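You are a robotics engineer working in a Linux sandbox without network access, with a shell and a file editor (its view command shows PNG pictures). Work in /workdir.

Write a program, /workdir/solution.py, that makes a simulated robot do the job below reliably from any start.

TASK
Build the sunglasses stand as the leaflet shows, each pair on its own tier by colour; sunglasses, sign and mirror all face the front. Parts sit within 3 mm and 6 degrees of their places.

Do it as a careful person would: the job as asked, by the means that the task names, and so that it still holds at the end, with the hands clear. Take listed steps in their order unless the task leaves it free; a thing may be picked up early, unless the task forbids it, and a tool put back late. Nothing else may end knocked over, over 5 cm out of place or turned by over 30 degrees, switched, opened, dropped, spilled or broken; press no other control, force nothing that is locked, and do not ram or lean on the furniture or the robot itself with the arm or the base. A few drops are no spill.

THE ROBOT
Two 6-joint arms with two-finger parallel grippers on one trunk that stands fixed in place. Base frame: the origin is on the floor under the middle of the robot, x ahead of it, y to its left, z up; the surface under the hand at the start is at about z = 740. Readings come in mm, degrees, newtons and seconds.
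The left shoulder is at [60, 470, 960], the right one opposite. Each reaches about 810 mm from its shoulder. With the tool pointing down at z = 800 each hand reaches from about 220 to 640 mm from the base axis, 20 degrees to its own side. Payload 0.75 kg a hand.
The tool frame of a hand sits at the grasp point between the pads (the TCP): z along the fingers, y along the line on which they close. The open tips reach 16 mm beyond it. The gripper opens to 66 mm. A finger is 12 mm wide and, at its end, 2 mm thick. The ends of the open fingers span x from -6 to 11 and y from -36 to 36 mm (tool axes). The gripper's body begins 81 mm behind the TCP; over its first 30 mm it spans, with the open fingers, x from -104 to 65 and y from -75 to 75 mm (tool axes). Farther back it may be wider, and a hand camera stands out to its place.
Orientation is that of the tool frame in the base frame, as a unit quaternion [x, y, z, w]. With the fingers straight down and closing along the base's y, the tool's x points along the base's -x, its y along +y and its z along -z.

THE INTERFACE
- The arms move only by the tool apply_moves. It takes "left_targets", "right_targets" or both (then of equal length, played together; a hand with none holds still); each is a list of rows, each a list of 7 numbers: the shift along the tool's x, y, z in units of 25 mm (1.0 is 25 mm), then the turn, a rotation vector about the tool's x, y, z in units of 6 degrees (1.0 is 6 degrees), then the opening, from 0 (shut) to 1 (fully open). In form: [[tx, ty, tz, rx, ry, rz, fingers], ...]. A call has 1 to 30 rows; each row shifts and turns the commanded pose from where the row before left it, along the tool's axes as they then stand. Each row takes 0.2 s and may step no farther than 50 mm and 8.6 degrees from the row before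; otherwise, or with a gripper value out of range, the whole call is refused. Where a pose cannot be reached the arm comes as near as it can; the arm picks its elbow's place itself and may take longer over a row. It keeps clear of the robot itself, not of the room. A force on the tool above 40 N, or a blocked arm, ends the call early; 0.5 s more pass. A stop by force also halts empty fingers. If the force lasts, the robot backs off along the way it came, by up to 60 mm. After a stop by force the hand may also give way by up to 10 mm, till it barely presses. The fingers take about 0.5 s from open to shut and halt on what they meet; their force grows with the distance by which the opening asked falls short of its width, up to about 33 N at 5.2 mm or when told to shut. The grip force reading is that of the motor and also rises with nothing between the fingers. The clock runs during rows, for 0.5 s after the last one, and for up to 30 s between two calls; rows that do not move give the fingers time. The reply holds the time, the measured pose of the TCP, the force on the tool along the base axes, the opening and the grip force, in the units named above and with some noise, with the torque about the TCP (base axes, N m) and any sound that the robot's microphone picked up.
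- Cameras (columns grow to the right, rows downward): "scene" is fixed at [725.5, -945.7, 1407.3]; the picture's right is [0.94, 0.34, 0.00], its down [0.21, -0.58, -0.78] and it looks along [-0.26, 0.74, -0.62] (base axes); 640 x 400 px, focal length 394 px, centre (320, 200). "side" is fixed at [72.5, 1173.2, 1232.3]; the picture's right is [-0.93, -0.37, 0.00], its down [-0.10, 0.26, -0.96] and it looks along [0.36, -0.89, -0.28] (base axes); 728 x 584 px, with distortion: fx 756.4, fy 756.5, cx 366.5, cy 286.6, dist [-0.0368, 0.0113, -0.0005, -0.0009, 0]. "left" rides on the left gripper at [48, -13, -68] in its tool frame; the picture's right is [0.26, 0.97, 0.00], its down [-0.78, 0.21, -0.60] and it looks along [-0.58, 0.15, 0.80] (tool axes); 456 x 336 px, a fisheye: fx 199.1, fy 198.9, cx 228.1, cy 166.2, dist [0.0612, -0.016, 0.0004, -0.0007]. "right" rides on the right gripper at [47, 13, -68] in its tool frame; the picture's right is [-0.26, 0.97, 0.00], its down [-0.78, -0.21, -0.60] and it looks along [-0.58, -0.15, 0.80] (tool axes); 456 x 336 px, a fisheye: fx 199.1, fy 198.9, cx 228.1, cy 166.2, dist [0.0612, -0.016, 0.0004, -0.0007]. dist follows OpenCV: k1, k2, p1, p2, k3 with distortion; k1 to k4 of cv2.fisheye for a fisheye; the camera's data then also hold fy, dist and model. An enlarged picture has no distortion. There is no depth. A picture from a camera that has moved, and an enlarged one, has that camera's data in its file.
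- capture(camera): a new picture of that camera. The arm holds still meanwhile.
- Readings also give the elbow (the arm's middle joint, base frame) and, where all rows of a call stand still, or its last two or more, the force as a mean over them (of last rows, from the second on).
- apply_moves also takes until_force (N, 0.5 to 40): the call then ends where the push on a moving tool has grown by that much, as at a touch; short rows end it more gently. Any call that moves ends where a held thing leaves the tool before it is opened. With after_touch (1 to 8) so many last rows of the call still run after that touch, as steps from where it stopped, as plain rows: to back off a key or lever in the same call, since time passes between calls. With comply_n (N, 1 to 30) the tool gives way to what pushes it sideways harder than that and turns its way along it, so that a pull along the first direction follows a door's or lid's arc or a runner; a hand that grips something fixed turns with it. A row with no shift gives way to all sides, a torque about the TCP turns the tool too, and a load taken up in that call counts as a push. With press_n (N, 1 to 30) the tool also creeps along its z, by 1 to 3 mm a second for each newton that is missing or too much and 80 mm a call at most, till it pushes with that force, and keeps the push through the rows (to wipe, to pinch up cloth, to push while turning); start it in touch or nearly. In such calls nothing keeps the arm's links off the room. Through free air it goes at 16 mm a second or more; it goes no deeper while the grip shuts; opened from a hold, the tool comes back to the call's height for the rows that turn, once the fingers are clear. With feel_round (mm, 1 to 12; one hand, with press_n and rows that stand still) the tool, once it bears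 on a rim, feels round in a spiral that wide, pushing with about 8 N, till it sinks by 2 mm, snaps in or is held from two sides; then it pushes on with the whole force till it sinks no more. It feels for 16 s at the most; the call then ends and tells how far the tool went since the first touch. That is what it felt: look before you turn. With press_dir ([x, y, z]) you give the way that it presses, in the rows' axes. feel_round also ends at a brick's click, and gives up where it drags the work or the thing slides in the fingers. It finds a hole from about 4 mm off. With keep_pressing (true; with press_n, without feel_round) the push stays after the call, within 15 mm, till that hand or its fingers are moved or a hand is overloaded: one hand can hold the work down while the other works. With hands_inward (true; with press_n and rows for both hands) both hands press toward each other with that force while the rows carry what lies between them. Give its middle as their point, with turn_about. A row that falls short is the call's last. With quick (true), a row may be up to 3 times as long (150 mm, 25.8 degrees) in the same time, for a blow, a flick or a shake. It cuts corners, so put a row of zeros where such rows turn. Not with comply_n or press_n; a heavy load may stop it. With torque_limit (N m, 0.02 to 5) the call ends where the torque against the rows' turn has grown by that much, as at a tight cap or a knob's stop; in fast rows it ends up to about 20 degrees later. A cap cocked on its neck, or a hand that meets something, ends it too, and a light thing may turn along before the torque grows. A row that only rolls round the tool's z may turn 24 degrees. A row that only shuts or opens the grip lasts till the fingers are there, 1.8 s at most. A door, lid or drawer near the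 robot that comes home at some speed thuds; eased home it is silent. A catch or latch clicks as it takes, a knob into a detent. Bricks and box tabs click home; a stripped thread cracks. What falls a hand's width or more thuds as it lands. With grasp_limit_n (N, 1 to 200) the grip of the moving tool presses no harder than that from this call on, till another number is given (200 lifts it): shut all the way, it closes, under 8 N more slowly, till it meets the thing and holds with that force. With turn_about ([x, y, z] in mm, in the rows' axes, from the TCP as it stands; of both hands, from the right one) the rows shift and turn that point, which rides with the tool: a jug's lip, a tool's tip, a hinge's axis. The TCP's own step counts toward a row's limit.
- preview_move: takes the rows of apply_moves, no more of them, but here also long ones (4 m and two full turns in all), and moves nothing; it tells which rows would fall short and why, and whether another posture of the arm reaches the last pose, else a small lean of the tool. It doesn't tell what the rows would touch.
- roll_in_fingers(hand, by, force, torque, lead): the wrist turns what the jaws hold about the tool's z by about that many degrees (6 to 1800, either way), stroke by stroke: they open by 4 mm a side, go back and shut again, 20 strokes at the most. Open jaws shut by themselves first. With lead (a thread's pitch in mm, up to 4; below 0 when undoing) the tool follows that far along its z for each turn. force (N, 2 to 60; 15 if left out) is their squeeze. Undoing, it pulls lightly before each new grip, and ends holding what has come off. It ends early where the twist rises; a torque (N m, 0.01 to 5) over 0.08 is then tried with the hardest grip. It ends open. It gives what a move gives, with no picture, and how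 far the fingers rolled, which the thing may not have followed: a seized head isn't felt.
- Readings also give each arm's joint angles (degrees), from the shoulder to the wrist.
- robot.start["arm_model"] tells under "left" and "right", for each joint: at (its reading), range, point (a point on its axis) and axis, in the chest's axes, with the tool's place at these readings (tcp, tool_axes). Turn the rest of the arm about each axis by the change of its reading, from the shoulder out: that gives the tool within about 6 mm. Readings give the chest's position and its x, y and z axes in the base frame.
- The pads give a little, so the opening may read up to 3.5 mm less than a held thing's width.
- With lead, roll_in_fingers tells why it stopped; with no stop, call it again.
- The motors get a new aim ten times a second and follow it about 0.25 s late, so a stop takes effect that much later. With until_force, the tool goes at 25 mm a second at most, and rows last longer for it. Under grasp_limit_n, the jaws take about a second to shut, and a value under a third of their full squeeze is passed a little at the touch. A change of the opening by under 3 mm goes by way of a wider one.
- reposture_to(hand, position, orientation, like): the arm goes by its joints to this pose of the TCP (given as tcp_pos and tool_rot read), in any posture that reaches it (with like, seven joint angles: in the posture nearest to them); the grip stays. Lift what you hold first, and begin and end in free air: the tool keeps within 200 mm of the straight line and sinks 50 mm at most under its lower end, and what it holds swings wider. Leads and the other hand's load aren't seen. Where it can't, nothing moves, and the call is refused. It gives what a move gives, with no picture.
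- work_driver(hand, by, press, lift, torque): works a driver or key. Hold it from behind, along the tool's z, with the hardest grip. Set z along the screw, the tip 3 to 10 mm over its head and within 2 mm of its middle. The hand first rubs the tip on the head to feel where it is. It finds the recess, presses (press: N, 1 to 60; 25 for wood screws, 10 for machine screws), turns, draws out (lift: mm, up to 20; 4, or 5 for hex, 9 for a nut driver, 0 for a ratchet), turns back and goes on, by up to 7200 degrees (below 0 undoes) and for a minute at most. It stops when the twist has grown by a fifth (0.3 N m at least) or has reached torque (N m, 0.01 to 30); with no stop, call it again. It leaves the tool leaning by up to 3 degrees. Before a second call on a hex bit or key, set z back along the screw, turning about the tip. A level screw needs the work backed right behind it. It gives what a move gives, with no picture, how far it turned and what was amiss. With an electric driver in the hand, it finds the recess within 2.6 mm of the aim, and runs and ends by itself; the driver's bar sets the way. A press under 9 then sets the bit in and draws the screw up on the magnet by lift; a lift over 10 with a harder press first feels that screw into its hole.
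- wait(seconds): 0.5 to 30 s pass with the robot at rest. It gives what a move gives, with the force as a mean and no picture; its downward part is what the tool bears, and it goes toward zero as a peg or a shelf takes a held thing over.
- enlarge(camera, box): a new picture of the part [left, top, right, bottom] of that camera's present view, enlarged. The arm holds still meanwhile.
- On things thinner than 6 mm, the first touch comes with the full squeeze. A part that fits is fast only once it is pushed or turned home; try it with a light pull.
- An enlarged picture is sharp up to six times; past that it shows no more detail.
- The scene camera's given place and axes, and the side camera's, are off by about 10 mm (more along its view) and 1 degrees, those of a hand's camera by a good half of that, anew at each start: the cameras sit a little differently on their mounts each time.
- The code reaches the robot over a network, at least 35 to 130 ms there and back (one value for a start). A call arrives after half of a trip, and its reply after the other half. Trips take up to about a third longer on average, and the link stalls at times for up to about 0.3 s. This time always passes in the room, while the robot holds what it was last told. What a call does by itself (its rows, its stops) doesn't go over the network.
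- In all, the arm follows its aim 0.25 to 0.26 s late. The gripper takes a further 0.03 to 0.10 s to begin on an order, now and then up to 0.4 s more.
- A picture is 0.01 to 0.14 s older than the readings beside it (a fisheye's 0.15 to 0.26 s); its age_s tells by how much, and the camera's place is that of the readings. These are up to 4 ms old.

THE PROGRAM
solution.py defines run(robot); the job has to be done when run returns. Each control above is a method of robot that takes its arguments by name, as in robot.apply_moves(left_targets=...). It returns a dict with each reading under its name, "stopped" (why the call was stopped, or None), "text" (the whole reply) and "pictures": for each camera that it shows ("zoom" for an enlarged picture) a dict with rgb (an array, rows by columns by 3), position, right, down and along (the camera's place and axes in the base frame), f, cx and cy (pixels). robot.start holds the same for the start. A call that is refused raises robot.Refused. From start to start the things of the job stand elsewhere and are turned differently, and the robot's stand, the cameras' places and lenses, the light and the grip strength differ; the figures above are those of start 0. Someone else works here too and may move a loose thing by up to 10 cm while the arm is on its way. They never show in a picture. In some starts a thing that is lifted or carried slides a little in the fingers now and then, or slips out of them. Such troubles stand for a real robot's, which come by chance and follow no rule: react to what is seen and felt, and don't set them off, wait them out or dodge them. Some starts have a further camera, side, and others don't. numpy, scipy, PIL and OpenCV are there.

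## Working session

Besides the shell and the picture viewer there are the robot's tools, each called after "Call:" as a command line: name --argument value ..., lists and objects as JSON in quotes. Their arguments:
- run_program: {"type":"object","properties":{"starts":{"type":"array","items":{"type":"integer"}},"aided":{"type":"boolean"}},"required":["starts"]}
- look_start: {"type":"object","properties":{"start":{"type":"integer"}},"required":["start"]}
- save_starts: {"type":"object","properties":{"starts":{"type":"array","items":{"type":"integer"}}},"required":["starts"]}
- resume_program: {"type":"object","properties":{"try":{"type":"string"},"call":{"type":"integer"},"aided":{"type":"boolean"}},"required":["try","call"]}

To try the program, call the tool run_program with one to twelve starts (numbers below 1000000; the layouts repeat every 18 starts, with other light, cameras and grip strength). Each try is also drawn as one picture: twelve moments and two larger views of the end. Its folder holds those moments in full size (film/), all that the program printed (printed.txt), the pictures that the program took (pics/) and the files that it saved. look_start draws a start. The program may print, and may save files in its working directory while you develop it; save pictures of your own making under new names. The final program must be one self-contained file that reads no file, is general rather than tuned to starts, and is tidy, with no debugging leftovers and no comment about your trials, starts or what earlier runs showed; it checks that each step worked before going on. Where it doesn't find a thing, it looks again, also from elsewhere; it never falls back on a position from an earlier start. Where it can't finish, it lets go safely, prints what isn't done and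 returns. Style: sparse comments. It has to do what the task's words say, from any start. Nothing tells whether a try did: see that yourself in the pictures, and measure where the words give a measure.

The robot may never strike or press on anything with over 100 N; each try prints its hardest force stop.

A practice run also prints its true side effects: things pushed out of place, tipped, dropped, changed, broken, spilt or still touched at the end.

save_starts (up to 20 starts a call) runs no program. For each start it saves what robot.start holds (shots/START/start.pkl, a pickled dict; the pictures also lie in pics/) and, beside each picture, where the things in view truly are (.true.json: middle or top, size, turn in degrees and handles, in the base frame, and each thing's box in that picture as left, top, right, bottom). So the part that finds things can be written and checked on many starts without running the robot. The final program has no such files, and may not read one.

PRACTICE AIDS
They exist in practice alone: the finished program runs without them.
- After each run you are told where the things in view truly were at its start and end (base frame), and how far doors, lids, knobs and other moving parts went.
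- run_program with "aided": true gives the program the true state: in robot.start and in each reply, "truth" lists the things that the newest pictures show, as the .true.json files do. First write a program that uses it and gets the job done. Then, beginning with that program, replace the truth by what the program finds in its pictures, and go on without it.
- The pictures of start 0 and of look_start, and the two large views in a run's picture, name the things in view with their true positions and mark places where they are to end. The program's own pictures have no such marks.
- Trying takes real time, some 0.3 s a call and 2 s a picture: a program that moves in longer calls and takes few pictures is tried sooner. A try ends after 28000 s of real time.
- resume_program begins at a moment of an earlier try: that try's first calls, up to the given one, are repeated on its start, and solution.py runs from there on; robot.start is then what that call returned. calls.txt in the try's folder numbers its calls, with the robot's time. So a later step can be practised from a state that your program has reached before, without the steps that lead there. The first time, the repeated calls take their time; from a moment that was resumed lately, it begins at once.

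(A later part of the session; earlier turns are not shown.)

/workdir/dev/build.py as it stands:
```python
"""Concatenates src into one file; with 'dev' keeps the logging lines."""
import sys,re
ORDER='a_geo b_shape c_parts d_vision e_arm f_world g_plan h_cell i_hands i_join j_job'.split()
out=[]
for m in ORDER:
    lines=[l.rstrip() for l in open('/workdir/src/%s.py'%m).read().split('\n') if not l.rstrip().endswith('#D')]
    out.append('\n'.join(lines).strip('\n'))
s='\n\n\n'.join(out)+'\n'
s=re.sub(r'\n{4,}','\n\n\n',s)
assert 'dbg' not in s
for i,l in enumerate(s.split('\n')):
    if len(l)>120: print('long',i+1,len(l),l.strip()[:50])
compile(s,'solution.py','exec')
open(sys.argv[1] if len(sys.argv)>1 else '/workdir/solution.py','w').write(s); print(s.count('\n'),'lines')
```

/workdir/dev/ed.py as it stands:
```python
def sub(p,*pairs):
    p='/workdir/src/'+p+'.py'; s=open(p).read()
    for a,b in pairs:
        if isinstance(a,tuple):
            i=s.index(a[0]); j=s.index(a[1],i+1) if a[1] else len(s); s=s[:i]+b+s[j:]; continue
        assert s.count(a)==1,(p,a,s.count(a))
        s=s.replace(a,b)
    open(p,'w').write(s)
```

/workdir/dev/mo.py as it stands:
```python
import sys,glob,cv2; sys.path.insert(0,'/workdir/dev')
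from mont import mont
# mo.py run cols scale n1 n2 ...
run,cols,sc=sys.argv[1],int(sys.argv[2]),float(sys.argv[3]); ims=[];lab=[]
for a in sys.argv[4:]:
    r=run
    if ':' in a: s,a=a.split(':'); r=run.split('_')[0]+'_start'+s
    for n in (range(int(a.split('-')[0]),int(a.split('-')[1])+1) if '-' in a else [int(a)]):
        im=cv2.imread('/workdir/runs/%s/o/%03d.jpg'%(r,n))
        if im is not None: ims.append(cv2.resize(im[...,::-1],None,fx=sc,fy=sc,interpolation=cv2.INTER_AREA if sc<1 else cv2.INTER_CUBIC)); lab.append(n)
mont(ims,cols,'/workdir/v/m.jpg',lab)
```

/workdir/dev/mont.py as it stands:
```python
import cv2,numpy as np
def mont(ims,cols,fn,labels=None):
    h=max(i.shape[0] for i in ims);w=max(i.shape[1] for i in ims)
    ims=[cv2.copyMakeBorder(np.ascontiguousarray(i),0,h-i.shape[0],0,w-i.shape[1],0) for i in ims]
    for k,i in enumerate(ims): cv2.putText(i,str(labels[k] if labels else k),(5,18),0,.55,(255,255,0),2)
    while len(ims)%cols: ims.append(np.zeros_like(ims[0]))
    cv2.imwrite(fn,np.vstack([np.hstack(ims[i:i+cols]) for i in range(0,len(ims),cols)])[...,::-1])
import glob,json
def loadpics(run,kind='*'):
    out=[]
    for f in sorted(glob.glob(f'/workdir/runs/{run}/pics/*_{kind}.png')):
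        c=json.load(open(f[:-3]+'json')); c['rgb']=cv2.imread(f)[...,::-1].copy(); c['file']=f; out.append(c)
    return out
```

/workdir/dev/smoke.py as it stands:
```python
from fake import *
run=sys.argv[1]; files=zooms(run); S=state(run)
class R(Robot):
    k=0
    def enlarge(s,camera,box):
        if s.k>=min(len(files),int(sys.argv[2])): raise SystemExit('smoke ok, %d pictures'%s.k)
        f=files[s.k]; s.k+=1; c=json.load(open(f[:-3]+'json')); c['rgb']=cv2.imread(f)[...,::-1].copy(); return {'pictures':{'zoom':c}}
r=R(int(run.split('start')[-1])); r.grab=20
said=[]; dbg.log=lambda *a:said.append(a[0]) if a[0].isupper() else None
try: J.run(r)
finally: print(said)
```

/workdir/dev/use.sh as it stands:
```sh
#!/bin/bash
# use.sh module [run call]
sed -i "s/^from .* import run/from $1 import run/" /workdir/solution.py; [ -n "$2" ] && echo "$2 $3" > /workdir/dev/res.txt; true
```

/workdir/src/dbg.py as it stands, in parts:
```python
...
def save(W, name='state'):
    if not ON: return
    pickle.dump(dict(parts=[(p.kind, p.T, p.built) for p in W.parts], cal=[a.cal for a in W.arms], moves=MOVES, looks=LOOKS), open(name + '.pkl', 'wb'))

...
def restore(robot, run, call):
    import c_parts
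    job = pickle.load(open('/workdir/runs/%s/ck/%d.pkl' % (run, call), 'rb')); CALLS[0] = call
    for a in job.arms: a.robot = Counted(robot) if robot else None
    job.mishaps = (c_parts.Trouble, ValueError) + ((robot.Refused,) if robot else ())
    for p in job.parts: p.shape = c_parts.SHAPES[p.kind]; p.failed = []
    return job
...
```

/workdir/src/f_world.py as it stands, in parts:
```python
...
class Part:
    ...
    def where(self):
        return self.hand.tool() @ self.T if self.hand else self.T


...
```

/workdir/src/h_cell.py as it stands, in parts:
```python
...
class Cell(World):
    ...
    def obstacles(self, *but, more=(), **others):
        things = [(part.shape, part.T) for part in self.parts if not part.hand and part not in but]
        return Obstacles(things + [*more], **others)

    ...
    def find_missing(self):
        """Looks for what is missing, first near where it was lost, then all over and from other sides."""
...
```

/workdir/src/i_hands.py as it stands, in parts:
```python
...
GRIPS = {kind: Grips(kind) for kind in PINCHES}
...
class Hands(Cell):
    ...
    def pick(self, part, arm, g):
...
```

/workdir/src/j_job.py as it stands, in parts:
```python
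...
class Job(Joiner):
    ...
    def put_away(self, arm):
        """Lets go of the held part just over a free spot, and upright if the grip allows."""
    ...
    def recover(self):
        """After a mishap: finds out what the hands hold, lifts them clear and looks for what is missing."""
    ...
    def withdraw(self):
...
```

```bash
cd /workdir; cat src/e_arm.py; ls runs/038_start221/ck; grep -n "CHECKPOINT\|TROUBLE" runs/038_start221/log.txt | tail -20
```

```text
from d_vision import *  #D
import dbg  #D

# ---------------------------------------------------------------- arms

JOINTS = [0, 1, 3, 4, 5, 6]
OFFSET, FLEX, BASE, LOCAL, MOUNT = slice(0, 6), slice(6, 12), slice(12, 18), slice(18, 24), slice(24, 30)
CALIBRATION = 30
LOCAL_DOUBT = np.array([1.0, 1.0, 1.0, 0.17, 0.17, 0.17])
FRICTION, DRAG = np.array([0.12, 0.15, 0.3, 0.1, 0.15, 0.12]), np.array([0, 0.085, 0, 0, 0, 0])
GIVE = np.array([0.16, 0.16, 0.145, 0.5, 0.5, 0.5])
OPEN, PINCH = 66.0, np.array([3.3, 0, 12])


def camera_pose(shot):
    axes = np.array([shot["right"], shot["down"], shot["along"]]).T
    return pose(shot["position"], Rotation.from_matrix(axes).as_matrix())


def fingers(width, top=-14.0, grow=0.8):
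    """The two tapering fingers in the tool's frame."""
    shape, solids = Shape(), []
    for side in (-1, 1):
        tip = np.array([[-1.65, 0, 16], [8.35, 0, 16], [8.35, 1.67, 16], [-1.65, 1.67, 16]])
        root = np.array([[-12.2, 2.9, -14], [14.3, 2.9, -14], [14.3, 14.9, -14], [-12.2, 14.9, -14]])
        tip, root = ((ring + Y * width / 2) * [1, side, 1] for ring in (tip, tip + (root - tip) * (16 - top) / 30))
        normals = side * unit(np.cross(root - tip, np.roll(tip, -1, 0) - tip))
        for i in range(4):
            shape.line(tip[i], root[i], normals[i - 1], normals[i], 0, BLACK, gap=0.7)
            shape.line(tip[i], tip[(i + 1) % 4], normals[i], Z, 0, BLACK, gap=0.7)
        solids.append(np.r_[np.c_[normals, (normals * tip).sum(1)], [[0, 0, 1, 16], [0, 0, -1, -top]]])
    shape.edges, shape.spots, shape.centre = np.array(shape.edges), np.zeros((0, 7)), np.zeros(3)
    shape.core, shape.screen = np.array(solids) - [0, 0, 0, 0.2], np.array(solids) + [0, 0, 0, grow]
    return shape


class Arm:
    """One arm: its kinematics, as read and as calibrated, and its moves."""

    def __init__(self, robot, name):
        self.robot, self.name, self.side = robot, name, 1 if name == "left" else -1
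        model = robot.start["arm_model"][name]
        points, at = np.array(model["point"]), model["at"]
        upper = (points[3] - points[1]) @ spin(2, heading(points[5] - points[1])) @ spin(1, at[1])
        self.shoulder, self.limits = points[1] + robot.start["chest position"], np.array(model["range"])[JOINTS]
        self.limits[1, 1] += 1.5  # the stretched arm sags past its command
        self.crook = np.degrees(np.arctan2(upper[0], upper[2]))
        self.lengths = norm(upper), norm(points[5] - points[3]), norm(model["tcp"] - points[5])
        self.cal, self.held, self.opening = np.zeros(CALIBRATION), None, OPEN
        self.read(robot.start)
        self.strain, self.bias = np.zeros(6), np.zeros(6)
        self.command, self.adrift = self.aim(self.q, 0), True
        self.lens = robot.start["pictures"][name]
        self.mount = inv(self.fk(self.q)) @ camera_pose(self.lens)
        self.white = Picture(self.lens).white

    def chain(self, q):
        """The tool's pose, and each joint's place and axis."""
        q = np.moveaxis(np.asarray(q, float), -1, 0)
        waist = spin(2, q[0])
        elbow = self.shoulder + self.lengths[0] * (waist @ spin(1, q[1] + self.crook))[..., 2]
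        fore = waist @ spin(1, q[1] + q[2] - 90) @ spin(0, q[3])
        wrist = elbow + self.lengths[1] * fore[..., 0]
        R = fore @ spin(1, q[4] + 90) @ spin(2, q[5])
        shoulder = np.broadcast_to(self.shoulder, elbow.shape)
        axes = waist[..., 2], waist[..., 1], waist[..., 1], fore[..., 0], fore[..., 1], R[..., 2]
        places = shoulder, shoulder, elbow, wrist, wrist, wrist
        return pose(wrist + self.lengths[2] * R[..., 2], R), np.stack(places, -2), np.stack(axes, -2)

    def fk(self, q):
        return self.chain(q)[0]

    def ik(self, T):
        a, b, c = self.lengths
        wrist = T[..., :3, 3] - c * T[..., :3, 2] - self.shoulder
        far = norm(wrist, axis=-1)
        rise = np.degrees(np.arccos(wrist[..., 2] / far))
        lean, bend = (np.degrees(np.arccos(np.clip(v, -1, 1))) for v in (
            (a * a + far * far - b * b) / (2 * a * far), (far * far - a * a - b * b) / (2 * a * b)))
        q = [heading(wrist), rise - lean - self.crook, bend + self.crook]
        R = np.swapaxes(spin(2, q[0]) @ spin(1, q[1] + q[2] - 90), -1, -2) @ T[..., :3, :3]
        wrist_angles = np.degrees([np.arctan2(R[..., 1, 2], -R[..., 2, 2]), np.arccos(np.clip(R[..., 0, 2], -1, 1)),
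                                   np.arctan2(R[..., 0, 1], -R[..., 0, 0])])
        return np.stack([*q, *wrist_angles], -1)

    def weight(self, q):
        """The torque of the arm's own weight on each joint, in N m."""
        T, places, axes = self.chain(q)
        elbow, wrist, tcp = places[..., 2, :], places[..., 3, :], T[..., :3, 3]
        loads = ((7.8, 0.3 * self.shoulder + 0.7 * elbow, 1), (3.1, 0.65 * elbow + 0.35 * wrist, 2),
                 (4.0, 0.2 * elbow + 0.8 * wrist, 3), (7.6, 0.6 * wrist + 0.4 * tcp, 4))
        return sum((np.cross(centre[..., None, :] - places, -load * Z) * axes).sum(-1) * (np.arange(6) <= joint)
                   for load, centre, joint in loads) / 1000

    def error(self, q):
        return self.cal[OFFSET] + self.cal[FLEX] * self.weight(q)

    def footing(self):
        return pose(self.shoulder) @ nudge(self.cal[BASE]) @ pose(-self.shoulder)

    def tool(self, q=None):
        """Where the tool truly is when the joints read q."""
        q = self.q if q is None else q
        return self.footing() @ self.fk(q + self.error(q)) @ nudge(self.cal[LOCAL])

    def joints(self, T):
        """What the joints read when the tool truly is at T."""
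        q = self.ik(inv(self.footing()) @ T @ inv(nudge(self.cal[LOCAL])))
        return q - self.error(q - self.cal[OFFSET])

    def eye(self):
        return self.mount @ nudge(self.cal[MOUNT])

    def camera(self):
        return self.tool() @ self.eye()

    def sensitivity(self):
        """How the camera moves in the base frame with each number of the calibration."""
        T, places, axes = self.chain(self.q + self.error(self.q))
        turns = np.r_[np.radians(np.cross(places, axes)).T, axes.T]
        return np.c_[turns, turns * self.weight(self.q), adjoint(pose(self.shoulder)), adjoint(T),
                     adjoint(T @ self.mount)]

    def ease(self, q):
        """How far, in degrees, a posture is from the joints' ends, a stretched elbow and a straight wrist."""
        end = np.minimum(q - self.limits[:, 0], self.limits[:, 1] - q).min(-1)
        awkward = np.minimum(q - [-100, -90, self.crook + 18, -125, 14, -180], [100, 90, 168, 125, 180, 180] - q)
        return np.minimum(awkward.min(-1), np.minimum(end - 1, 4 * (end - 3)))

    def read(self, reply):
        R = Rotation.from_quat(reply[self.name + "_tool_rot"]).as_matrix()
        self.q = self.ik(pose(reply[self.name + "_tcp_pos"], R))
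        self.width, self.force = reply[self.name + "_grip_width"], np.array(reply[self.name + "_force"])

    def play(self, commands, rest=1, **options):
        """Sends the command through these joint angles, each at its pace; tells why it was stopped, if it was."""
        rows, here, q = [], self.fk(self.command), self.command
        for goal, pace in commands:
            way = self.fk(np.linspace(q, goal, 9))
            steps = inv(way[:-1]) @ way[1:]
            size = 8 * max(norm(steps[:, :3, 3], axis=1).max() / 44, norm(rotvec(steps), axis=1).max() / 7.6)
            for T in self.fk(np.linspace(q, goal, int(size / pace) + 2)[1:]):
                rows.append([*(twist(inv(here) @ T) / [25, 25, 25, 6, 6, 6]), self.opening / OPEN])
                here = T
            q = goal
        rows += [[0, 0, 0, 0, 0, 0, self.opening / OPEN]] * rest
        for i in range(0, len(rows), 30):
            targets = {self.name + "_targets": np.array(rows[i:i + 30]).tolist()}
            reply = self.robot.apply_moves(**targets, **options)
            self.read(reply)
            if reply["stopped"] or "short by" in reply["text"]:
                dbg.log("STOP", reply["stopped"], [s for s in reply["text"].split("\n") if "short" in s])  #D
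                self.command, self.adrift = self.aim(self.q, 0), True
                return reply["stopped"] or "a row fell short"
        self.command = q
        return None

    def anchor(self):
        """Rows only shift the command, so it is set outright whenever it is not known."""
        T, self.adrift = self.fk(self.command), False
        readings = self.command * [-self.side, 1, 1, -self.side, 1, -self.side]
        try:
            self.read(self.robot.reposture_to(hand=self.name, position=T[:3, 3].tolist(),
                                              orientation=Rotation.from_matrix(T[:3, :3]).as_quat().tolist(),
                                              like=np.insert(readings, 2, 0).tolist()))
        except self.robot.Refused:
            self.adrift = True

    def aim(self, q, strain):
        """The command that brings the readings to q, against each joint's sag and friction."""
        load = self.weight(q)
        return q + self.bias - GIVE * load + (FRICTION + DRAG * abs(load)) * strain

    def move(self, path, pace=1.0, push=None):
        """Moves the readings through these postures; with push, in touch, it ends bearing down with so many newtons."""
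        commands, q, strain = [], self.q, self.strain
        start, sent = self.q, self.command  #D
        for goal in path:
            wanted = np.where(abs(goal - q) > 0.06, np.sign(goal - q), strain)
            if (wanted != strain)[1:3].any() and (pace < 1 or not commands):
                commands.append((self.aim(q, np.where(wanted == strain, wanted, 0.7 * wanted)), max(pace, 0.5)))
            commands.append((self.aim(goal, wanted), pace))
            before, q, strain = q, goal, wanted
        if push:
            T, places, axes = self.chain(q)
            torque = (np.cross(T[:3, 3] - places, -push * Z) * axes).sum(1) / 1000
            commands.append((self.aim(q, strain) + GIVE * torque, pace))
        stopped = self.play(commands)
        went = self.q - before
        self.strain = np.where(abs(went) > 0.25, np.sign(went), strain)
        if push is None and not stopped:
            self.bias += (0.7 if self.adrift else 0.25) * (self.command - self.aim(self.q, self.strain))
        dbg.moved(self, start, sent, path)  #D
        return stopped

    def relax(self):
        self.strain = np.zeros(6)
        self.play([(self.aim(self.q, 0), 0.5)])

    def jaws(self, opening, **options):
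        self.opening = opening
        return self.play([], rest=2, **options)

    def zoom(self, points, margin=0.04):
        """An enlarged picture that shows these points of the base frame."""
        cam = app(inv(self.camera()), points)
        xy = np.clip(cam[:, :2] / np.maximum(cam[:, 2:], 1), [-1.3, -1.05], [1.3, 1.0])
        low, high = xy.min(0) - margin, xy.max(0) + margin
        rim = lattice(*np.linspace(low, high, 5).T)
        lens = self.lens
        K = np.array([[lens["f"], 0, lens["cx"]], [0, lens["fy"], lens["cy"]], [0, 0, 1]])
        uv = cv2.fisheye.distortPoints(rim[None], K, np.array(lens["dist"]))[0].reshape(5, 5, 2)
        box = [uv[0, :, 0].max(), uv[:, 0, 1].max(), uv[-1, :, 0].min(), uv[:, -1, 1].min()]
        return self.enlarge(box)

    def enlarge(self, box):
        size = np.array(self.lens["rgb"].shape[1::-1])
        low = np.clip(box[:2], 0, size - 60)
        box = np.r_[low, np.clip(box[2:], low + 60, size)]
        shot = self.robot.enlarge(camera=self.name, box=[int(v) for v in box])["pictures"]["zoom"]
        dbg.SHOT[0] += 1  #D
        pic = Picture(shot, self.white)
        pic.mask_dark(moved(fingers(self.width, -60, 3).screen, inv(self.eye())))
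        return pic
136.pkl
151.pkl
164.pkl
179.pkl
187.pkl
201.pkl
211.pkl
226.pkl
236.pkl
253.pkl
267.pkl
283.pkl
291.pkl
305.pkl
313.pkl
343.pkl
351.pkl
359.pkl
369.pkl
384.pkl
394.pkl
409.pkl
421.pkl
436.pkl
444.pkl
458.pkl
466.pkl
499.pkl
509.pkl
523.pkl
531.pkl
539.pkl
549.pkl
561.pkl
572.pkl
582.pkl
589.pkl
595.pkl
601.pkl
607.pkl
61.pkl
613.pkl
619.pkl
625.pkl
631.pkl
539: 949 CHECKPOINT 561 enter
552: 968 CHECKPOINT 572 enter
563: 981 CHECKPOINT 582 pink sunglasses
564: 981 TROUBLE the pink sunglasses is out of reach 
569: 992 CHECKPOINT 589 pink sunglasses
570: 992 TROUBLE the pink sunglasses is out of reach 
575:1000 CHECKPOINT 595 pink sunglasses
576:1001 TROUBLE the pink sunglasses is out of reach 
581:1008 CHECKPOINT 601 pink sunglasses
582:1008 TROUBLE the pink sunglasses is out of reach 
587:1016 CHECKPOINT 607 pink sunglasses
588:1016 TROUBLE the pink sunglasses is out of reach 
593:1023 CHECKPOINT 613 pink sunglasses
594:1023 TROUBLE the pink sunglasses is out of reach 
599:1031 CHECKPOINT 619 pink sunglasses
600:1031 TROUBLE the pink sunglasses is out of reach 
605:1039 CHECKPOINT 625 pink sunglasses
606:1039 TROUBLE the pink sunglasses is out of reach 
611:1046 CHECKPOINT 631 pink sunglasses
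612:1046 TROUBLE the pink sunglasses is out of reach 
```

```bash
cd /workdir/dev; OMP_NUM_THREADS=1 python smoke.py 037_start220 25 2>&1 | tail -3; OMP_NUM_THREADS=1 python fake.py "[16]" | tail -5; cd ..; python dev/build.py /tmp/s.py; dev/use.sh res 038_start221 582
```

```text
['MOUNT', 'MOUNT', 'IDENTIFY']
smoke ok, 25 pictures
16 cpu 36 robot 1093 picks 25 [360. -20.]   (teL0) (poR0) plR27 siL36 PASS siR-27 beR0 tbR18 gbR36 yeL27 poL0 beR9 tbR27 gbR-36 teL45 poR9 beR18 (tbR45s) tbR36 (gbR-36s) gbR0 piL-54 poR-18 caR45 miL9 PASS miR72
long 1221 121 """Only the front is gripped, as the temples are h
2510 lines
```

Call:
resume_program --try "038_start221" --call 582

```text
start 221: the program ran to its end; ended at 1176 s after 145 calls; force stops 0; side effects: none; picture: runs/039_start221/film.png
truly, at the start (base frame, mm): stand plinth middle [452.0, -144.0, 777.0], turned -87.0 degrees; tier beam middle [361.0, -264.0, 752.0], turned -91.0 degrees; grooved bar middle [406.0, -506.0, 747.0], turned 164.0 degrees; temple bar middle [498.0, -359.0, 748.0], turned 81.0 degrees; show sunglasses middle [301.0, 279.0, 762.0], turned -112.0 degrees; stand post middle [399.0, 79.0, 786.0], turned 148.0 degrees; tier beam middle [362.0, -313.0, 752.0], turned -90.0 degrees; grooved bar middle [630.0, -65.0, 747.0], turned -27.0 degrees; temple bar middle [700.0, -233.0, 748.0], turned 110.0 degrees; show sunglasses middle [314.0, 106.0, 761.0], turned -93.0 degrees; stand post middle [349.0, -20.0, 786.0], turned 127.0 degrees; tier beam middle [361.0, -391.0, 752.0], turned -98.0 degrees; grooved bar middle [573.0, -402.0, 747.0], turned 106.0 degrees; temple bar middle [756.0, -525.0, 748.0], turned -71.0 degrees; show sunglasses middle [548.0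, 73.0, 763.0], turned -110.0 degrees; stand post middle [292.0, -211.0, 786.0], turned 94.0 degrees
truly, at the end (base frame, mm): stand plinth middle [350.0, -71.0, 777.0], turned -88.0 degrees; tier beam middle [376.0, -71.0, 866.0], turned 92.0 degrees; grooved bar middle [312.0, -71.0, 951.0], turned -88.0 degrees; temple bar middle [441.0, -68.0, 796.0], turned -88.0 degrees; show sunglasses middle [311.0, -71.0, 820.0], turned -88.0 degrees; stand post middle [377.0, -70.0, 1002.0], turned 91.0 degrees; tier beam middle [377.0, -70.0, 944.0], turned -88.0 degrees; grooved bar middle [311.0, -72.0, 795.0], turned -88.0 degrees; temple bar middle [441.0, -68.0, 952.0], turned 92.0 degrees; show sunglasses middle [312.0, -74.0, 897.0], turned -89.0 degrees; stand post middle [376.0, -70.0, 924.0], turned -88.0 degrees; tier beam middle [376.0, -70.0, 788.0], turned -88.0 degrees; grooved bar middle [312.0, -72.0, 873.0], turned -89.0 degrees; temple bar middle [441.0, -69.0, 874.0], turned 91.0 degrees; show sunglasses middle [312.0, -72.0, 977.0], turned -88.0 degrees; stand post middle [376.0, -70.0, 846.0], turned -88.0 degrees
```

```bash
cd /workdir; cut -c1-200 runs/039_start221/log.txt | head -90; cat runs/039_start221/printed.txt
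```

```text
 458 CHECKPOINT 582 pink sunglasses
 459 GRASP pink sunglasses left 196 [550.2  74.7 740. ] tilt 9.0 skew 14 at [-3.5  0.  31. ]
 463 L1 l pink[0.55 0.42 0.81 n470 s0.9]
 465 L2 l pink[0.56 0.43 0.79 n341 s0.4]
 466   at grip [0.3 1.  1.6]
 466   at grip [-0.3  0.9 -0.1]
 467   width 5.1 6
 469 L3 l pink[0.56 0.51 0.79 n219 s0.6] !mirror[0.00 0.00 0.00 n0 s0.0] !holder[0.00 0.00 0.00 n0 s0.0]
 470   held [-1.   0.2 -0.3  1.2 -0.1 -0.1]
 471 PARK pink sunglasses [392.  175.2] 14 -10.0 321.0
 478 L4 l pink[0.54 0.47 0.77 n220 s1.4] !post[0.00 0.00 0.00 n0 s0.0]
 480   carry   [ 0.8  0.5  0.1  0.  -0.1  0.2] [-0.8  0.2  2.2]
 480   carry T [0.5 0.3 1.2 0.1 0.  0.2] [-0.5  0.5  2.1]
 482 L5 l pink[0.47 0.45 0.79 n500 s0.8]
 483 GRASP pink sunglasses left 91 [391.7 176.6 740. ] tilt 27.0 skew 0 at [ 3.5  0.  31. ]
 484 L6 l pink[0.54 0.49 0.88 n500 s0.7]
 486 L7 l pink[0.52 0.52 0.94 n390 s1.6]
 487   at grip [0.5 0.8 0.3]
 487   width 5.0 6
 490 L8 l pink[0.54 0.54 0.67 n266 s0.7] !post[0.00 0.00 0.00 n0 s0.0]
 490   held [-0.1  0.1 -0.1  0.4 -0.7  0.2]
 497 L9 l pink[0.53 0.53 0.89 n235 s0.6] gbar[0.61 0.59 0.88 n298 s0.9] beam[0.41 0.40 0.99 n198 s1.4] post[0.46 0.39 0.75 n136 s0.7] teal[0.49 0.44 0.67 n241 s0.6] gbar[0.73 0.51 0.88 n31 s0.1] tbar[
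 499   carry   [ 0.3  0.8 -0.5  0.1 -0.2  0.5] [-4.7  7.3 -3.3]
 500   carry   [ 0.4  1.2  1.2  0.2 -0.1  0.4] [ 1.5 -0.8  2.5]
 501 L10 l pink[0.57 0.55 0.93 n270 s0.3] gbar[0.47 0.44 0.76 n98 s0.4] beam[0.47 0.38 0.98 n144 s0.9] post[0.51 0.45 0.86 n100 s0.4] teal[0.61 0.57 0.88 n202 s0.4] tbar[0.59 0.50 0.95 n176 s1.4] !gba
 501 CHECKPOINT 616 enter
 502   carry   [ 0.   0.5  1.1 -0.   0.1  0. ] [ 4.9 -8.8  0.8]
 503   carry   [ 0.2  0.9  0.6  0.1 -0.1  0.1] [ 4.7 -9.9  0.9]
 504   carry   [ 0.2  0.7  1.  -0.  -0.1  0. ] [ 4.2 -6.8 -0.6]
 505   carry   [ 0.3  0.7  2.3  0.1 -0.1  0.3] [ 0.6 -0.4 -2. ]
 506   carry   [ 0.   0.7 -0.6  0.1  0.1 -0.1] [0.  0.9 1.8]
 508   carry   [ 0.4  0.4 -1.2  0.1 -0.1 -0.2] [ 3.1 -4.6 -1.2]
 510   carry   [ 0.4  0.3 -0.1  0.1 -0.1 -0.1] [ 3.5 -5.5 -0.1]
 511 L11 l pink[0.59 0.56 0.91 n267 s0.5] gbar[0.72 0.53 0.78 n92 s0.8] beam[0.44 0.37 0.94 n150 s1.0] post[0.56 0.53 0.88 n100 s0.4] teal[0.60 0.55 0.87 n202 s0.6] !gbar[0.00 0.00 0.00 n0 s0.0] tbar[
 511   lay [-0.1  0.5  1.4  0.3 -0.1 -0. ] [0. 0.]
 511   try 0 True [0. 0.] [0. 0.]
 514 L12 l pink[0.51 0.40 0.83 n500 s0.5] gbar[0.68 0.53 0.73 n204 s0.5] beam[0.41 0.38 0.97 n97 s0.6] post[0.59 0.51 0.88 n68 s0.3] teal[0.62 0.56 0.89 n205 s0.3] !gbar[0.00 0.00 0.00 n0 s0.0] tbar[0
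 514   RESULT pink sunglasses True 0.51 0.59 [ 0.3  0.2  0.4 -0.3  0.2  0.1]
 515 CHECKPOINT 628 post
 516 GRASP post left 137 [400.7  78.7 739.9] tilt 45.0 skew 0 at [ 0.  0. 40.]
 521 L13 l post[0.55 0.51 0.97 n203 s0.6]
 523 L14 l post[0.60 0.59 0.97 n230 s0.4]
 524   at grip [ 1.3 -1.  -0.9]
 524   width 47.2 48
 526 L15 l post[0.58 0.54 0.96 n210 s0.5] !tbar[0.00 0.00 0.00 n0 s0.0]
 526   held [ 1.6 -0.   0.1 -0.4  0.3  0.2]
 535 L16 l post[0.58 0.53 0.98 n224 s0.2] post[0.55 0.50 0.75 n76 s0.5] pink[0.63 0.54 0.76 n53 s0.6] beam[0.53 0.37 0.99 n150 s0.9] tbar[0.48 0.40 0.86 n91 s0.9] gbar[0.54 0.50 0.80 n182 s1.2] teal[0
 536   carry   [ 0.8 -1.4 -1.1  0.1 -0.2  0.1] [ 6.7 -8.6  1.3]
 537   carry   [ 0.8 -1.7  2.3 -0.4 -0.1  0.1] [ 4.3 -6.7  0.7]
 538 L17 l post[0.62 0.60 0.99 n220 s0.2] !post[0.53 0.50 0.75 n22 s0.3] pink[0.63 0.48 0.88 n143 s0.7] beam[0.37 0.38 0.90 n142 s0.4] tbar[0.60 0.56 0.91 n106 s0.4] gbar[0.70 0.50 0.78 n41 s0.5] teal
 538 CHECKPOINT 644 enter
 539   carry   [ 0.5 -1.4 -0.  -0.2  0.1 -0.1] [-0.1 -0.6  1.9]
 540   carry   [ 0.4 -0.8  0.3 -0.2  0.1 -0.1] [-0.1 -0.3  1.7]
 541   carry T [-0.4 -0.3  0.5 -0.2  0.1 -0.1] [0.1 0.5 1.9]
 543   carry T [-1.9 -0.2  0.9  0.1  0.5  0.3] [ 2.3 -2.   6.6]
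 543   home 0.9
 543   try 0 True [0. 0.] [ 0.4 -0.8]
 547 L18 l post[0.58 0.55 0.96 n232 s0.3] !post[0.61 0.50 0.75 n22 s0.5] beam[0.44 0.45 0.93 n106 s0.2] tbar[0.41 0.41 0.92 n65 s0.2] gbar[0.58 0.52 0.84 n183 s0.9] teal[0.66 0.59 0.85 n349 s0.8] !bea
 547   RESULT post True 0.58 0.62 [-0.1 -0.3  0.3  0.1  0.1  0.4]
 547 CHECKPOINT 652 cap
 548 GRASP cap right 86 [ 289.3 -500.3  740. ] tilt 18.0 skew 0 at [ 0.  0. 40.]
 551 L19 r cap[0.76 0.51 0.99 n146 s0.7]
 553 L20 r cap[0.70 0.57 0.99 n146 s0.6]
 554   at grip [-0.8 -0.4  0.6]
 554   width 37.4 37.7
 556 L21 r cap[0.71 0.57 0.99 n142 s0.2]
 556   held [ 0.7 -0.   0.7 -0.1  0.2  0.1]
 561 L22 r cap[0.76 0.58 0.98 n136 s0.2] post[0.55 0.49 0.93 n128 s1.2] pink[0.44 0.37 0.76 n219 s2.2] !gbar[0.00 0.00 0.00 n0 s0.0] beam[0.38 0.39 0.75 n29 s0.7] !post[0.00 0.00 0.00 n0 s0.0] tbar[0.
 562   carry   [ 0.6  1.1 -1.2  0.3 -0.2  0.4] [-6.  -5.9 -6.9]
 563   carry   [ 0.5  1.8 -0.8  0.6 -0.   0.3] [6.4 6.4 3. ]
 564 L23 r cap[0.68 0.57 0.97 n135 s0.6] !post[0.00 0.00 0.00 n0 s0.0] pink[0.57 0.42 0.53 n176 s1.7] !beam[0.00 0.00 0.00 n0 s0.0] tbar[0.54 0.51 0.97 n168 s1.1] gbar[0.66 0.43 0.75 n31 s0.6] !post[0
 564 CHECKPOINT 667 enter
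 565   carry   [ 0.7  0.6 -0.4  0.2  0.1  0.3] [9.3 6.5 4.4]
 566   carry   [0.3 0.9 0.3 0.3 0.2 0.1] [5.4 5.  2.4]
 567   carry   [ 0.7 -0.2 -1.1 -0.2 -0.2 -0.2] [7.6 7.6 4.4]
 567   carry T [ 0.2  0.2 -0.7 -0.1 -0.1 -0.1] [7.2 7.3 3.7]
 571   carry T [-0.4  0.5  0.2  0.2 -0.  -0. ] [7.3 6.6 2.8]
 571   home 0.2
 571   try 0 True [0. 0.] [0.8 0.1]
 574 L24 r cap[0.78 0.53 0.99 n146 s0.4] !post[0.00 0.00 0.00 n0 s0.0] pink[0.50 0.48 0.66 n485 s2.0] !beam[0.00 0.00 0.00 n0 s0.0] tbar[0.54 0.52 0.97 n189 s1.0] gbar[0.53 0.49 0.80 n218 s0.9] !post[
 574   RESULT cap True 0.78 0.68 [-0.3  0.9  0.1 -0.1 -0.2 -0.2]
 575 CHECKPOINT 676 mirror
 575 GRASP mirror left 66 [556.3 252.2 757.9] tilt 54.0 skew 0 at [ 0.  0. 50.]
 579 L25 l mirror[0.65 0.50 0.95 n72 s0.6] holder[0.45 0.46 0.83 n33 s0.2]
 581 L26 l mirror[0.64 0.50 0.95 n97 s0.9] holder[0.36 0.33 0.76 n54 s0.4]
 581   at grip [-0.9 -0.4  0.2]
 582   width 4.9 6.2
 584 L27 l mirror[0.64 0.50 0.95 n51 s0.4] !holder[0.00 0.00 0.00 n0 s0.0]
 584   held [-0.4 -0.   0.8 -0.1 -0.1 -0. ]
 588 L28 l mirror[0.52 0.50 0.95 n52 s0.1] cap[0.79 0.59 0.94 n38 s0.3] !post[0.00 0.00 0.00 n0 s0.0] pink[0.35 0.24 0.49 n114 s0.8] !gbar[0.00 0.00 0.00 n0 s0.0] !beam[0.00 0.00 0.00 n0 s0.0] tbar[0.
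```

View /workdir/runs/039_start221/film.png

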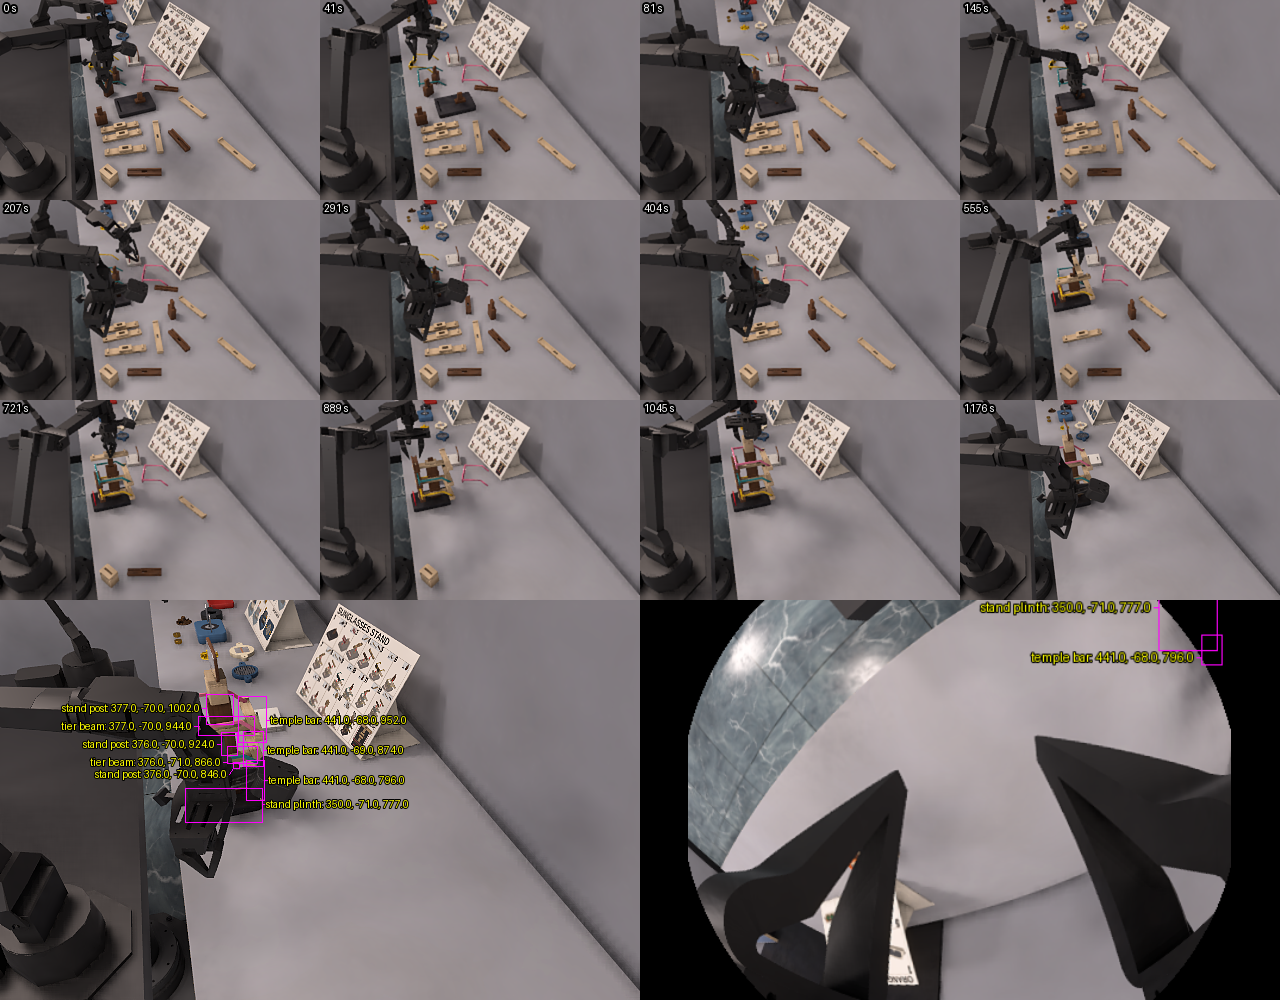

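```bash
cd /workdir; cat > dev/tq.py <<'EOF'
from j_job import *
def run(robot):
    job=dbg.restore(robot,'038_start221',582)
    grips=GRIPS['pink sunglasses']
    for n in range(3):
        try:
            part=job.the('pink sunglasses')
            only=(grips.skews==28) if n<2 else grips.firm
            costs=job.costs(part.kind,part.T,job.obstacles(part),only=only)
            if n==1: costs=costs+np.where(abs(app(grips.poses,PINCH[None])[:,0,0])>60,0,100)
            print(n,costs.min())
            if np.isinf(costs.min()): continue
            a,g=np.argwhere(costs==costs.min())[0]
            job.pick(part,job.arms[a],g)
            job.put_away(job.arms[a])
            job.find_missing()
            print(job.the('pink sunglasses').T)
        except Trouble as t:
            print(t); job.recover(); job.find_missing()
    job.withdraw(); dbg.save(job)
EOF
dev/use.sh tq; cat dev/fk.sh
cd dev; python - <<'EOF'
from ed import sub
sub('g_plan',('"""Only the front is gripped, as the temples are hinged, and off its middle, where a finger jams between the rims."""','"""The temples are hinged, so only the front is gripped, and off its middle, where a finger jams between rims."""'))
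EOF
```

```text
#!/bin/bash
cd /workdir/dev; export OMP_NUM_THREADS=1
python fake.py "list($1)[0::2]" > /tmp/f0.txt 2>&1 & python fake.py "list($1)[1::2]" > /tmp/f1.txt 2>&1; wait
cat /tmp/f0.txt /tmp/f1.txt | sort -n | awk -v w=${2:-90} '/FAIL|Error|File/{print substr($0,1,330);next}{print substr($0,1,w)}'
```

Call:
resume_program --try "038_start221" --call 582

```text
start 221: the program ran to its end; ended at 1069 s after 107 calls; force stops 0; side effects: none; picture: runs/040_start221/film.png
truly, at the start (base frame, mm): stand plinth middle [452.0, -144.0, 777.0], turned -87.0 degrees; tier beam middle [361.0, -264.0, 752.0], turned -91.0 degrees; grooved bar middle [406.0, -506.0, 747.0], turned 164.0 degrees; temple bar middle [498.0, -359.0, 748.0], turned 81.0 degrees; show sunglasses middle [301.0, 279.0, 762.0], turned -112.0 degrees; stand post middle [399.0, 79.0, 786.0], turned 148.0 degrees; tier beam middle [362.0, -313.0, 752.0], turned -90.0 degrees; grooved bar middle [630.0, -65.0, 747.0], turned -27.0 degrees; temple bar middle [700.0, -233.0, 748.0], turned 110.0 degrees; show sunglasses middle [314.0, 106.0, 761.0], turned -93.0 degrees; stand post middle [349.0, -20.0, 786.0], turned 127.0 degrees; tier beam middle [361.0, -391.0, 752.0], turned -98.0 degrees; grooved bar middle [573.0, -402.0, 747.0], turned 106.0 degrees; temple bar middle [756.0, -525.0, 748.0], turned -71.0 degrees; show sunglasses middle [548.0, 73.0, 763.0], turned -110.0 degrees; stand post middle [292.0, -211.0, 786.0], turned 94.0 degrees
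truly, at the end (base frame, mm): stand plinth middle [350.0, -71.0, 777.0], turned -88.0 degrees; tier beam middle [376.0, -71.0, 866.0], turned 91.0 degrees; grooved bar middle [312.0, -71.0, 951.0], turned -89.0 degrees; temple bar middle [441.0, -68.0, 796.0], turned -88.0 degrees; show sunglasses middle [311.0, -71.0, 820.0], turned -88.0 degrees; stand post middle [399.0, 79.0, 786.0], turned 148.0 degrees; tier beam middle [377.0, -70.0, 944.0], turned -89.0 degrees; grooved bar middle [311.0, -72.0, 795.0], turned -88.0 degrees; temple bar middle [441.0, -68.0, 952.0], turned 91.0 degrees; show sunglasses middle [312.0, -74.0, 897.0], turned -89.0 degrees; stand post middle [376.0, -70.0, 924.0], turned -89.0 degrees; tier beam middle [376.0, -70.0, 788.0], turned -88.0 degrees; grooved bar middle [312.0, -72.0, 873.0], turned -89.0 degrees; temple bar middle [441.0, -69.0, 874.0], turned 90.0 degrees; show sunglasses middle [359.0, 262.0, 763.0], turned -18.0 degrees; stand post middle [376.0, -70.0, 846.0], turned -89.0 degrees
0 44.00056043879539
[[ -0.1   1.    0.  328.3]
 [ -1.   -0.1   0.  347.6]
 [  0.    0.    1.  740. ]
 [  0.    0.    0.    1. ]]
1 144.36
[[ -0.2   1.    0.  323.1]
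 [ -1.   -0.2   0.  308.5]
 [  0.    0.    1.  740. ]
 [  0.    0.    0.    1. ]]
2 2.0
[[ -1.    0.3  -0.  365.3]
 [  0.3   1.    0.  260.5]
 [  0.    0.   -1.  806.1]
 [  0.    0.    0.    1. ]]
```

```bash
cd /workdir; cut -c1-240 runs/040_start221/log.txt | head -90; ls runs/040_start221/o
```

```text
   1 GRASP pink sunglasses left 84 [550.2  74.7 740. ] tilt 0.0 skew 28 at [ 3.5  0.  31. ]
   5 L1 l pink[0.58 0.44 0.78 n460 s1.2]
   7 L2 l pink[0.58 0.44 0.67 n375 s0.8]
   7   at grip [-2.1 -0.9 -0.9]
   8   at grip [-1.1 -0.1 -0.5]
   9   width 5.2 6
  11 L3 l pink[0.63 0.44 0.79 n181 s0.4] !mirror[0.00 0.00 0.00 n0 s0.0] !holder[0.00 0.00 0.00 n0 s0.0] !leaflet[0.79 0.57 0.85 n17 s1.3]
  11   held [ 1.7 -0.1  0.7  0.6 -0.7  0. ]
  11 PUTAWAY pink sunglasses [324.9 347.  743.4] 40.226043701171875
  15   forget pink sunglasses [324.  346.9 743.9]
  18 L4 l holder[0.46 0.35 0.97 n178 s0.8] !mirror[0.18 0.17 0.46 n60 s0.3]
  19   found pink[326. 349.] 0.49
  19   tried pink[328. 347.][0.51 0.47 0.66] pink[325. 348.][0.49 0.42 0.75] pink[325. 345.][0.30 0.03 0.75]
  21 L5 l pink[0.61 0.52 0.84 n500 s0.5]
  23 L6 l pink[0.59 0.47 0.81 n500 s0.1]
  25 L7 l pink[0.59 0.48 0.83 n500 s0.0]
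  25 IDENTIFY pink sunglasses [ 0.  26.5  0.   0.   0.  15.1  0.   6.9] 4 [0.0, 0.6, 0.0, 0.0, 0.0, 0.59, 0.0, 0.57] [ -0.   -0.    1.  739.3]
  25 GRASP pink sunglasses left 35 [328.3 347.6 740. ] tilt 16.0 skew 28 at [ 3.5  0.  31. ]
  27 L8 l pink[0.55 0.44 0.70 n500 s0.9] holder[0.41 0.38 0.75 n53 s0.2] mirror[0.76 0.50 0.89 n38 s0.5]
  29 L9 l pink[0.58 0.53 0.75 n500 s0.3] holder[0.41 0.33 0.65 n79 s0.2] mirror[0.71 0.50 0.92 n62 s0.7]
  30   at grip [ 0.2  0.  -0. ]
  31   width 5.4 6
  33 L10 l pink[0.44 0.30 0.64 n321 s1.0] holder[0.39 0.35 0.91 n88 s0.3] mirror[0.71 0.52 0.83 n103 s0.8] !leaflet[0.72 0.51 0.91 n17 s0.7]
  33   held [-2.   0.3  1.4 -0.1  3.9 -0.8]
  33 PUTAWAY pink sunglasses [318.2 306.4 743.4] 49.255828857421875
  36   forget pink sunglasses [318.4 306.5 743.9]
  39 L11 l holder[0.39 0.39 0.93 n138 s0.7] !post[0.00 0.00 0.00 n0 s0.0] !mirror[0.20 0.18 0.64 n63 s0.4]
  40   found pink[322. 310.] 0.50
  40   tried pink[322. 310.][0.50 0.45 0.64] pink[320. 308.][0.37 0.31 0.75] pink[322. 315.][0.30 0.03 0.75]
  42 L12 l pink[0.49 0.27 0.75 n500 s0.3]
  44 L13 l pink[0.51 0.34 0.76 n500 s0.5]
  47 L14 l pink[0.50 0.23 0.45 n500 s1.5]
  47 IDENTIFY pink sunglasses [ 0.   0.   0.  10.4  0.   9.9  0.   5.6] 4 [0.0, 0.0, 0.0, 0.51, 0.0, 0.49, 0.0, 0.51] [  0.   0.   1. 739.]
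  47 GRASP pink sunglasses left 27 [323.1 308.5 740. ] tilt 0.0 skew 0 at [ 3.5  0.  31. ]
  49 L15 l pink[0.40 0.25 0.73 n500 s1.3] holder[0.40 0.41 0.98 n124 s1.6]
  50 L16 l pink[0.57 0.44 0.68 n313 s0.8] holder[0.37 0.39 0.97 n49 s0.5]
  51   at grip [-0.1 -0.6 -0. ]
  52   width 5.2 6
  53 L17 l pink[0.62 0.46 0.67 n168 s0.3] holder[0.40 0.39 0.98 n122 s0.7] mirror[0.56 0.21 0.63 n43 s0.4]
  54   held [ 0.2  0.  -0.5 -0.1 -0.5 -0. ]
  54 PUTAWAY pink sunglasses [360.7 260.1 743.4] 42.42265319824219
  57   forget pink sunglasses [360.6 260.6 743.2]
  60 L18 l holder[0.44 0.39 0.97 n97 s0.3] !post[0.00 0.00 0.00 n0 s0.0] mirror[0.53 0.38 0.88 n101 s0.5]
  60   found 
  60   tried pink[359. 261.][0.38 0.19 0.75] pink[356. 262.][0.34 0.02 0.75] pink[388. 253.][0.27 0.02 0.75]
  62 L19 l holder[0.36 0.35 0.98 n137 s1.5] post[0.64 0.53 0.93 n200 s1.5] mirror[0.49 0.42 0.66 n37 s2.9] !plinth[0.00 0.00 0.00 n0 s0.0] !beam[0.00 0.00 0.00 n0 s0.0] yellow[0.70 0.50 0.75 n44 s0.2] !gbar[0.00 0.00 0.00 n0 s0.0]
  63   found pink[354. 267.] 0.45
  63   tried pink[354. 267.][0.45 0.39 0.70] pink[365. 269.][0.31 0.21 0.75]
  65 L20 l !pink[0.21 0.02 0.07 n500 s2.2]
  68 L21 l !pink[0.06 0.03 0.06 n500 s1.4]
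  70 L22 l !pink[0.12 0.02 0.75 n500 s1.5]
  70 IDENTIFY pink sunglasses [0. 0. 0. 0. 0. 0. 0. 0.] 4 [0.0, 0.0, 0.0, 0.0, 0.0, 0.0, 0.0, 0.0] [  0.   -0.1  -1.  784.5]
  70   forget pink sunglasses [397.5 389.4 784.5]
  71 L23 l holder[0.34 0.35 0.99 n143 s0.5] !post[0.00 0.00 0.00 n0 s0.0] mirror[0.44 0.39 0.86 n129 s0.8] plinth[0.86 0.50 0.92 n27 s0.2] !beam[0.00 0.00 0.00 n0 s0.0] !tbar[0.00 0.00 0.00 n0 s0.0] !post[0.00 0.00 0.00 n0 s0.0]
  72   found pink[351. 265.] 0.53
  72   tried pink[350. 265.][0.53 0.41 0.54] pink[373. 259.][0.44 0.31 0.75] pink[375. 257.][0.37 0.05 0.75] pink[395. 251.][0.32 0.03 0.75]
  75 L24 l !pink[0.22 0.03 0.07 n500 s3.6]
  77 L25 l !pink[0.08 0.03 0.06 n500 s2.6]
  79 L26 l !pink[0.11 0.01 0.10 n500 s2.1]
  79 IDENTIFY pink sunglasses [0. 0. 0. 0. 0. 0. 0. 0.] 4 [0.0, 0.0, 0.0, 0.0, 0.0, 0.0, 0.0, 0.0] [  0.   -0.1  -1.  784.5]
  79   forget pink sunglasses [391.8 387.8 784.5]
  81 L27 l holder[0.46 0.40 0.92 n101 s0.5] !post[0.00 0.00 0.00 n0 s0.0] mirror[0.31 0.22 0.84 n45 s0.2] !tbar[0.00 0.00 0.00 n0 s0.0]
  81   found 
  81   tried pink[367. 262.][0.52 0.35 0.49] pink[372. 257.][0.39 0.03 0.75] pink[363. 259.][0.51 0.25 0.75] pink[361. 261.][0.47 0.15 0.75] pink[347. 265.][0.34 0.01 0.75]
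  83 L28 l holder[0.53 0.49 0.97 n105 s0.5] mirror[0.50 0.42 0.89 n225 s1.2] !leaflet[0.80 0.50 0.93 n16 s0.8]
  83   found 
  83   tried pink[357. 262.][0.37 0.06 0.75] pink[362. 263.][0.48 0.42 0.75]
  85 L29 l post[0.60 0.51 0.99 n237 s0.2] plinth[0.53 0.35 0.93 n128 s0.8] !gbar[0.00 0.00 0.00 n0 s0.0] beam[0.54 0.33 0.97 n109 s0.8] !sign[0.00 0.00 0.00 n0 s0.0] yellow[0.59 0.41 0.81 n180 s0.5] !post[0.38 0.43 0.74 n11 s0.3]
  85   found 
  85   tried pink[361. 264.][0.68 0.63 0.90] pink[361. 264.][0.32 0.09 0.58] pink[361. 264.][0.26 0.05 0.93] pink[361. 264.][0.47 0.20 0.94] pink[291. 285.][0.29 0.06 0.91] pink[290. 286.][0.45 0.17 0.93]
  87 L30 l !holder[0.00 0.00 0.00 n0 s0.0] !mirror[0.00 0.00 0.00 n0 s0.0]
  88   found 
  88   tried pink[360. 260.][0.56 0.32 0.62] pink[362. 256.][0.46 0.38 0.70]
  90 L31 l holder[0.37 0.35 0.96 n106 s1.6] post[0.63 0.51 0.92 n283 s1.9] !mirror[0.00 0.00 0.00 n0 s0.0] !plinth[0.00 0.00 0.00 n0 s0.0] !beam[0.00 0.00 0.00 n0 s0.0] !gbar[0.00 0.00 0.00 n0 s0.0] !sign[0.00 0.00 0.00 n0 s0.0]
  90   found pink[355. 266.] 0.47
  90   tried pink[355. 266.][0.47 0.44 0.63] pink[369. 262.][0.26 0.21 0.65]
  93 L32 l !pink[0.19 0.03 0.06 n500 s1.1]
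  95 L33 l !pink[0.07 0.03 0.08 n500 s1.3]
  97 L34 l !pink[0.11 0.02 0.25 n500 s1.2]
  97 IDENTIFY pink sunglasses [0. 0. 0. 0. 0. 0. 0. 0.] 4 [0.0, 0.0, 0.0, 0.0, 0.0, 0.0, 0.0, 0.0] [  0.   -0.1  -1.  784.5]
  97   forget pink sunglasses [397.8 388.2 784.5]
  99 L35 l holder[0.40 0.37 0.99 n216 s2.5] mirror[0.45 0.36 0.88 n196 s3.2] !post[0.85 0.64 0.98 n21 s0.2] leaflet[0.75 0.56 0.97 n29 s0.4]
  99   found 
  99   tried pink[360. 261.][0.55 0.53 0.82] pink[360. 262.][0.33 0.10 0.60] pink[363. 271.][0.35 0.35 0.68] pink[360. 262.][0.30 0.04 0.78]
 101 L36 l post[0.59 0.54 0.98 n168 s0.8] plinth[0.61 0.43 0.93 n190 s0.3] gbar[0.46 0.45 0.61 n230 s1.0] beam[0.51 0.28 0.96 n103 s1.4] !sign[0.00 0.00 0.00 n0 s0.0] yellow[0.53 0.42 0.85 n404 s0.8] post[0.57 0.21 0.96 n77 s0.3]
 101   found 
 101   tried 
 104 L37 l 
 104   found 
 104   tried 
001.jpg
002.jpg
003.jpg
004.jpg
005.jpg
006.jpg
007.jpg
008.jpg
009.jpg
010.jpg
011.jpg
012.jpg
013.jpg
014.jpg
015.jpg
016.jpg
017.jpg
018.jpg
019.jpg
020.jpg
021.jpg
022.jpg
023.jpg
024.jpg
025.jpg
026.jpg
027.jpg
028.jpg
029.jpg
030.jpg
031.jpg
032.jpg
033.jpg
034.jpg
035.jpg
036.jpg
037.jpg
038.jpg
039.jpg
040.jpg
041.jpg
```

```bash
cd /workdir; python dev/mo.py 040_start221 4 0.6 8 9 10 11 12 13 14 15 16 17 18 19; sed -n '91,130p' runs/040_start221/log.txt | cut -c1-220
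```

```text
 107 L38 l holder[0.34 0.30 0.82 n224 s0.6] post[0.61 0.49 0.92 n290 s1.0] mirror[0.46 0.36 0.77 n235 s1.1] plinth[0.68 0.53 0.94 n238 s0.5] !gbar[0.19 0.14 0.51 n74 s0.2] beam[0.54 0.47 0.83 n177 s0.7] !sign[0.13 0.17 0
 108   found pink[362. 252.] 0.50
 108   tried pink[362. 252.][0.50 0.40 0.69] pink[363. 252.][0.28 0.22 0.58]
 111 L39 l pink[0.45 0.26 0.75 n500 s0.3]
 114 L40 l pink[0.44 0.20 0.75 n500 s0.8]
 115 L41 l pink[0.42 0.20 0.75 n500 s0.6]
 115 IDENTIFY pink sunglasses [ 0.   0.   0.   0.   0.  12.5  0.   0. ] 4 [0.0, 0.0, 0.0, 0.0, 0.0, 0.44, 0.0, 0.0] [  0.    0.   -1.  806.1]
```

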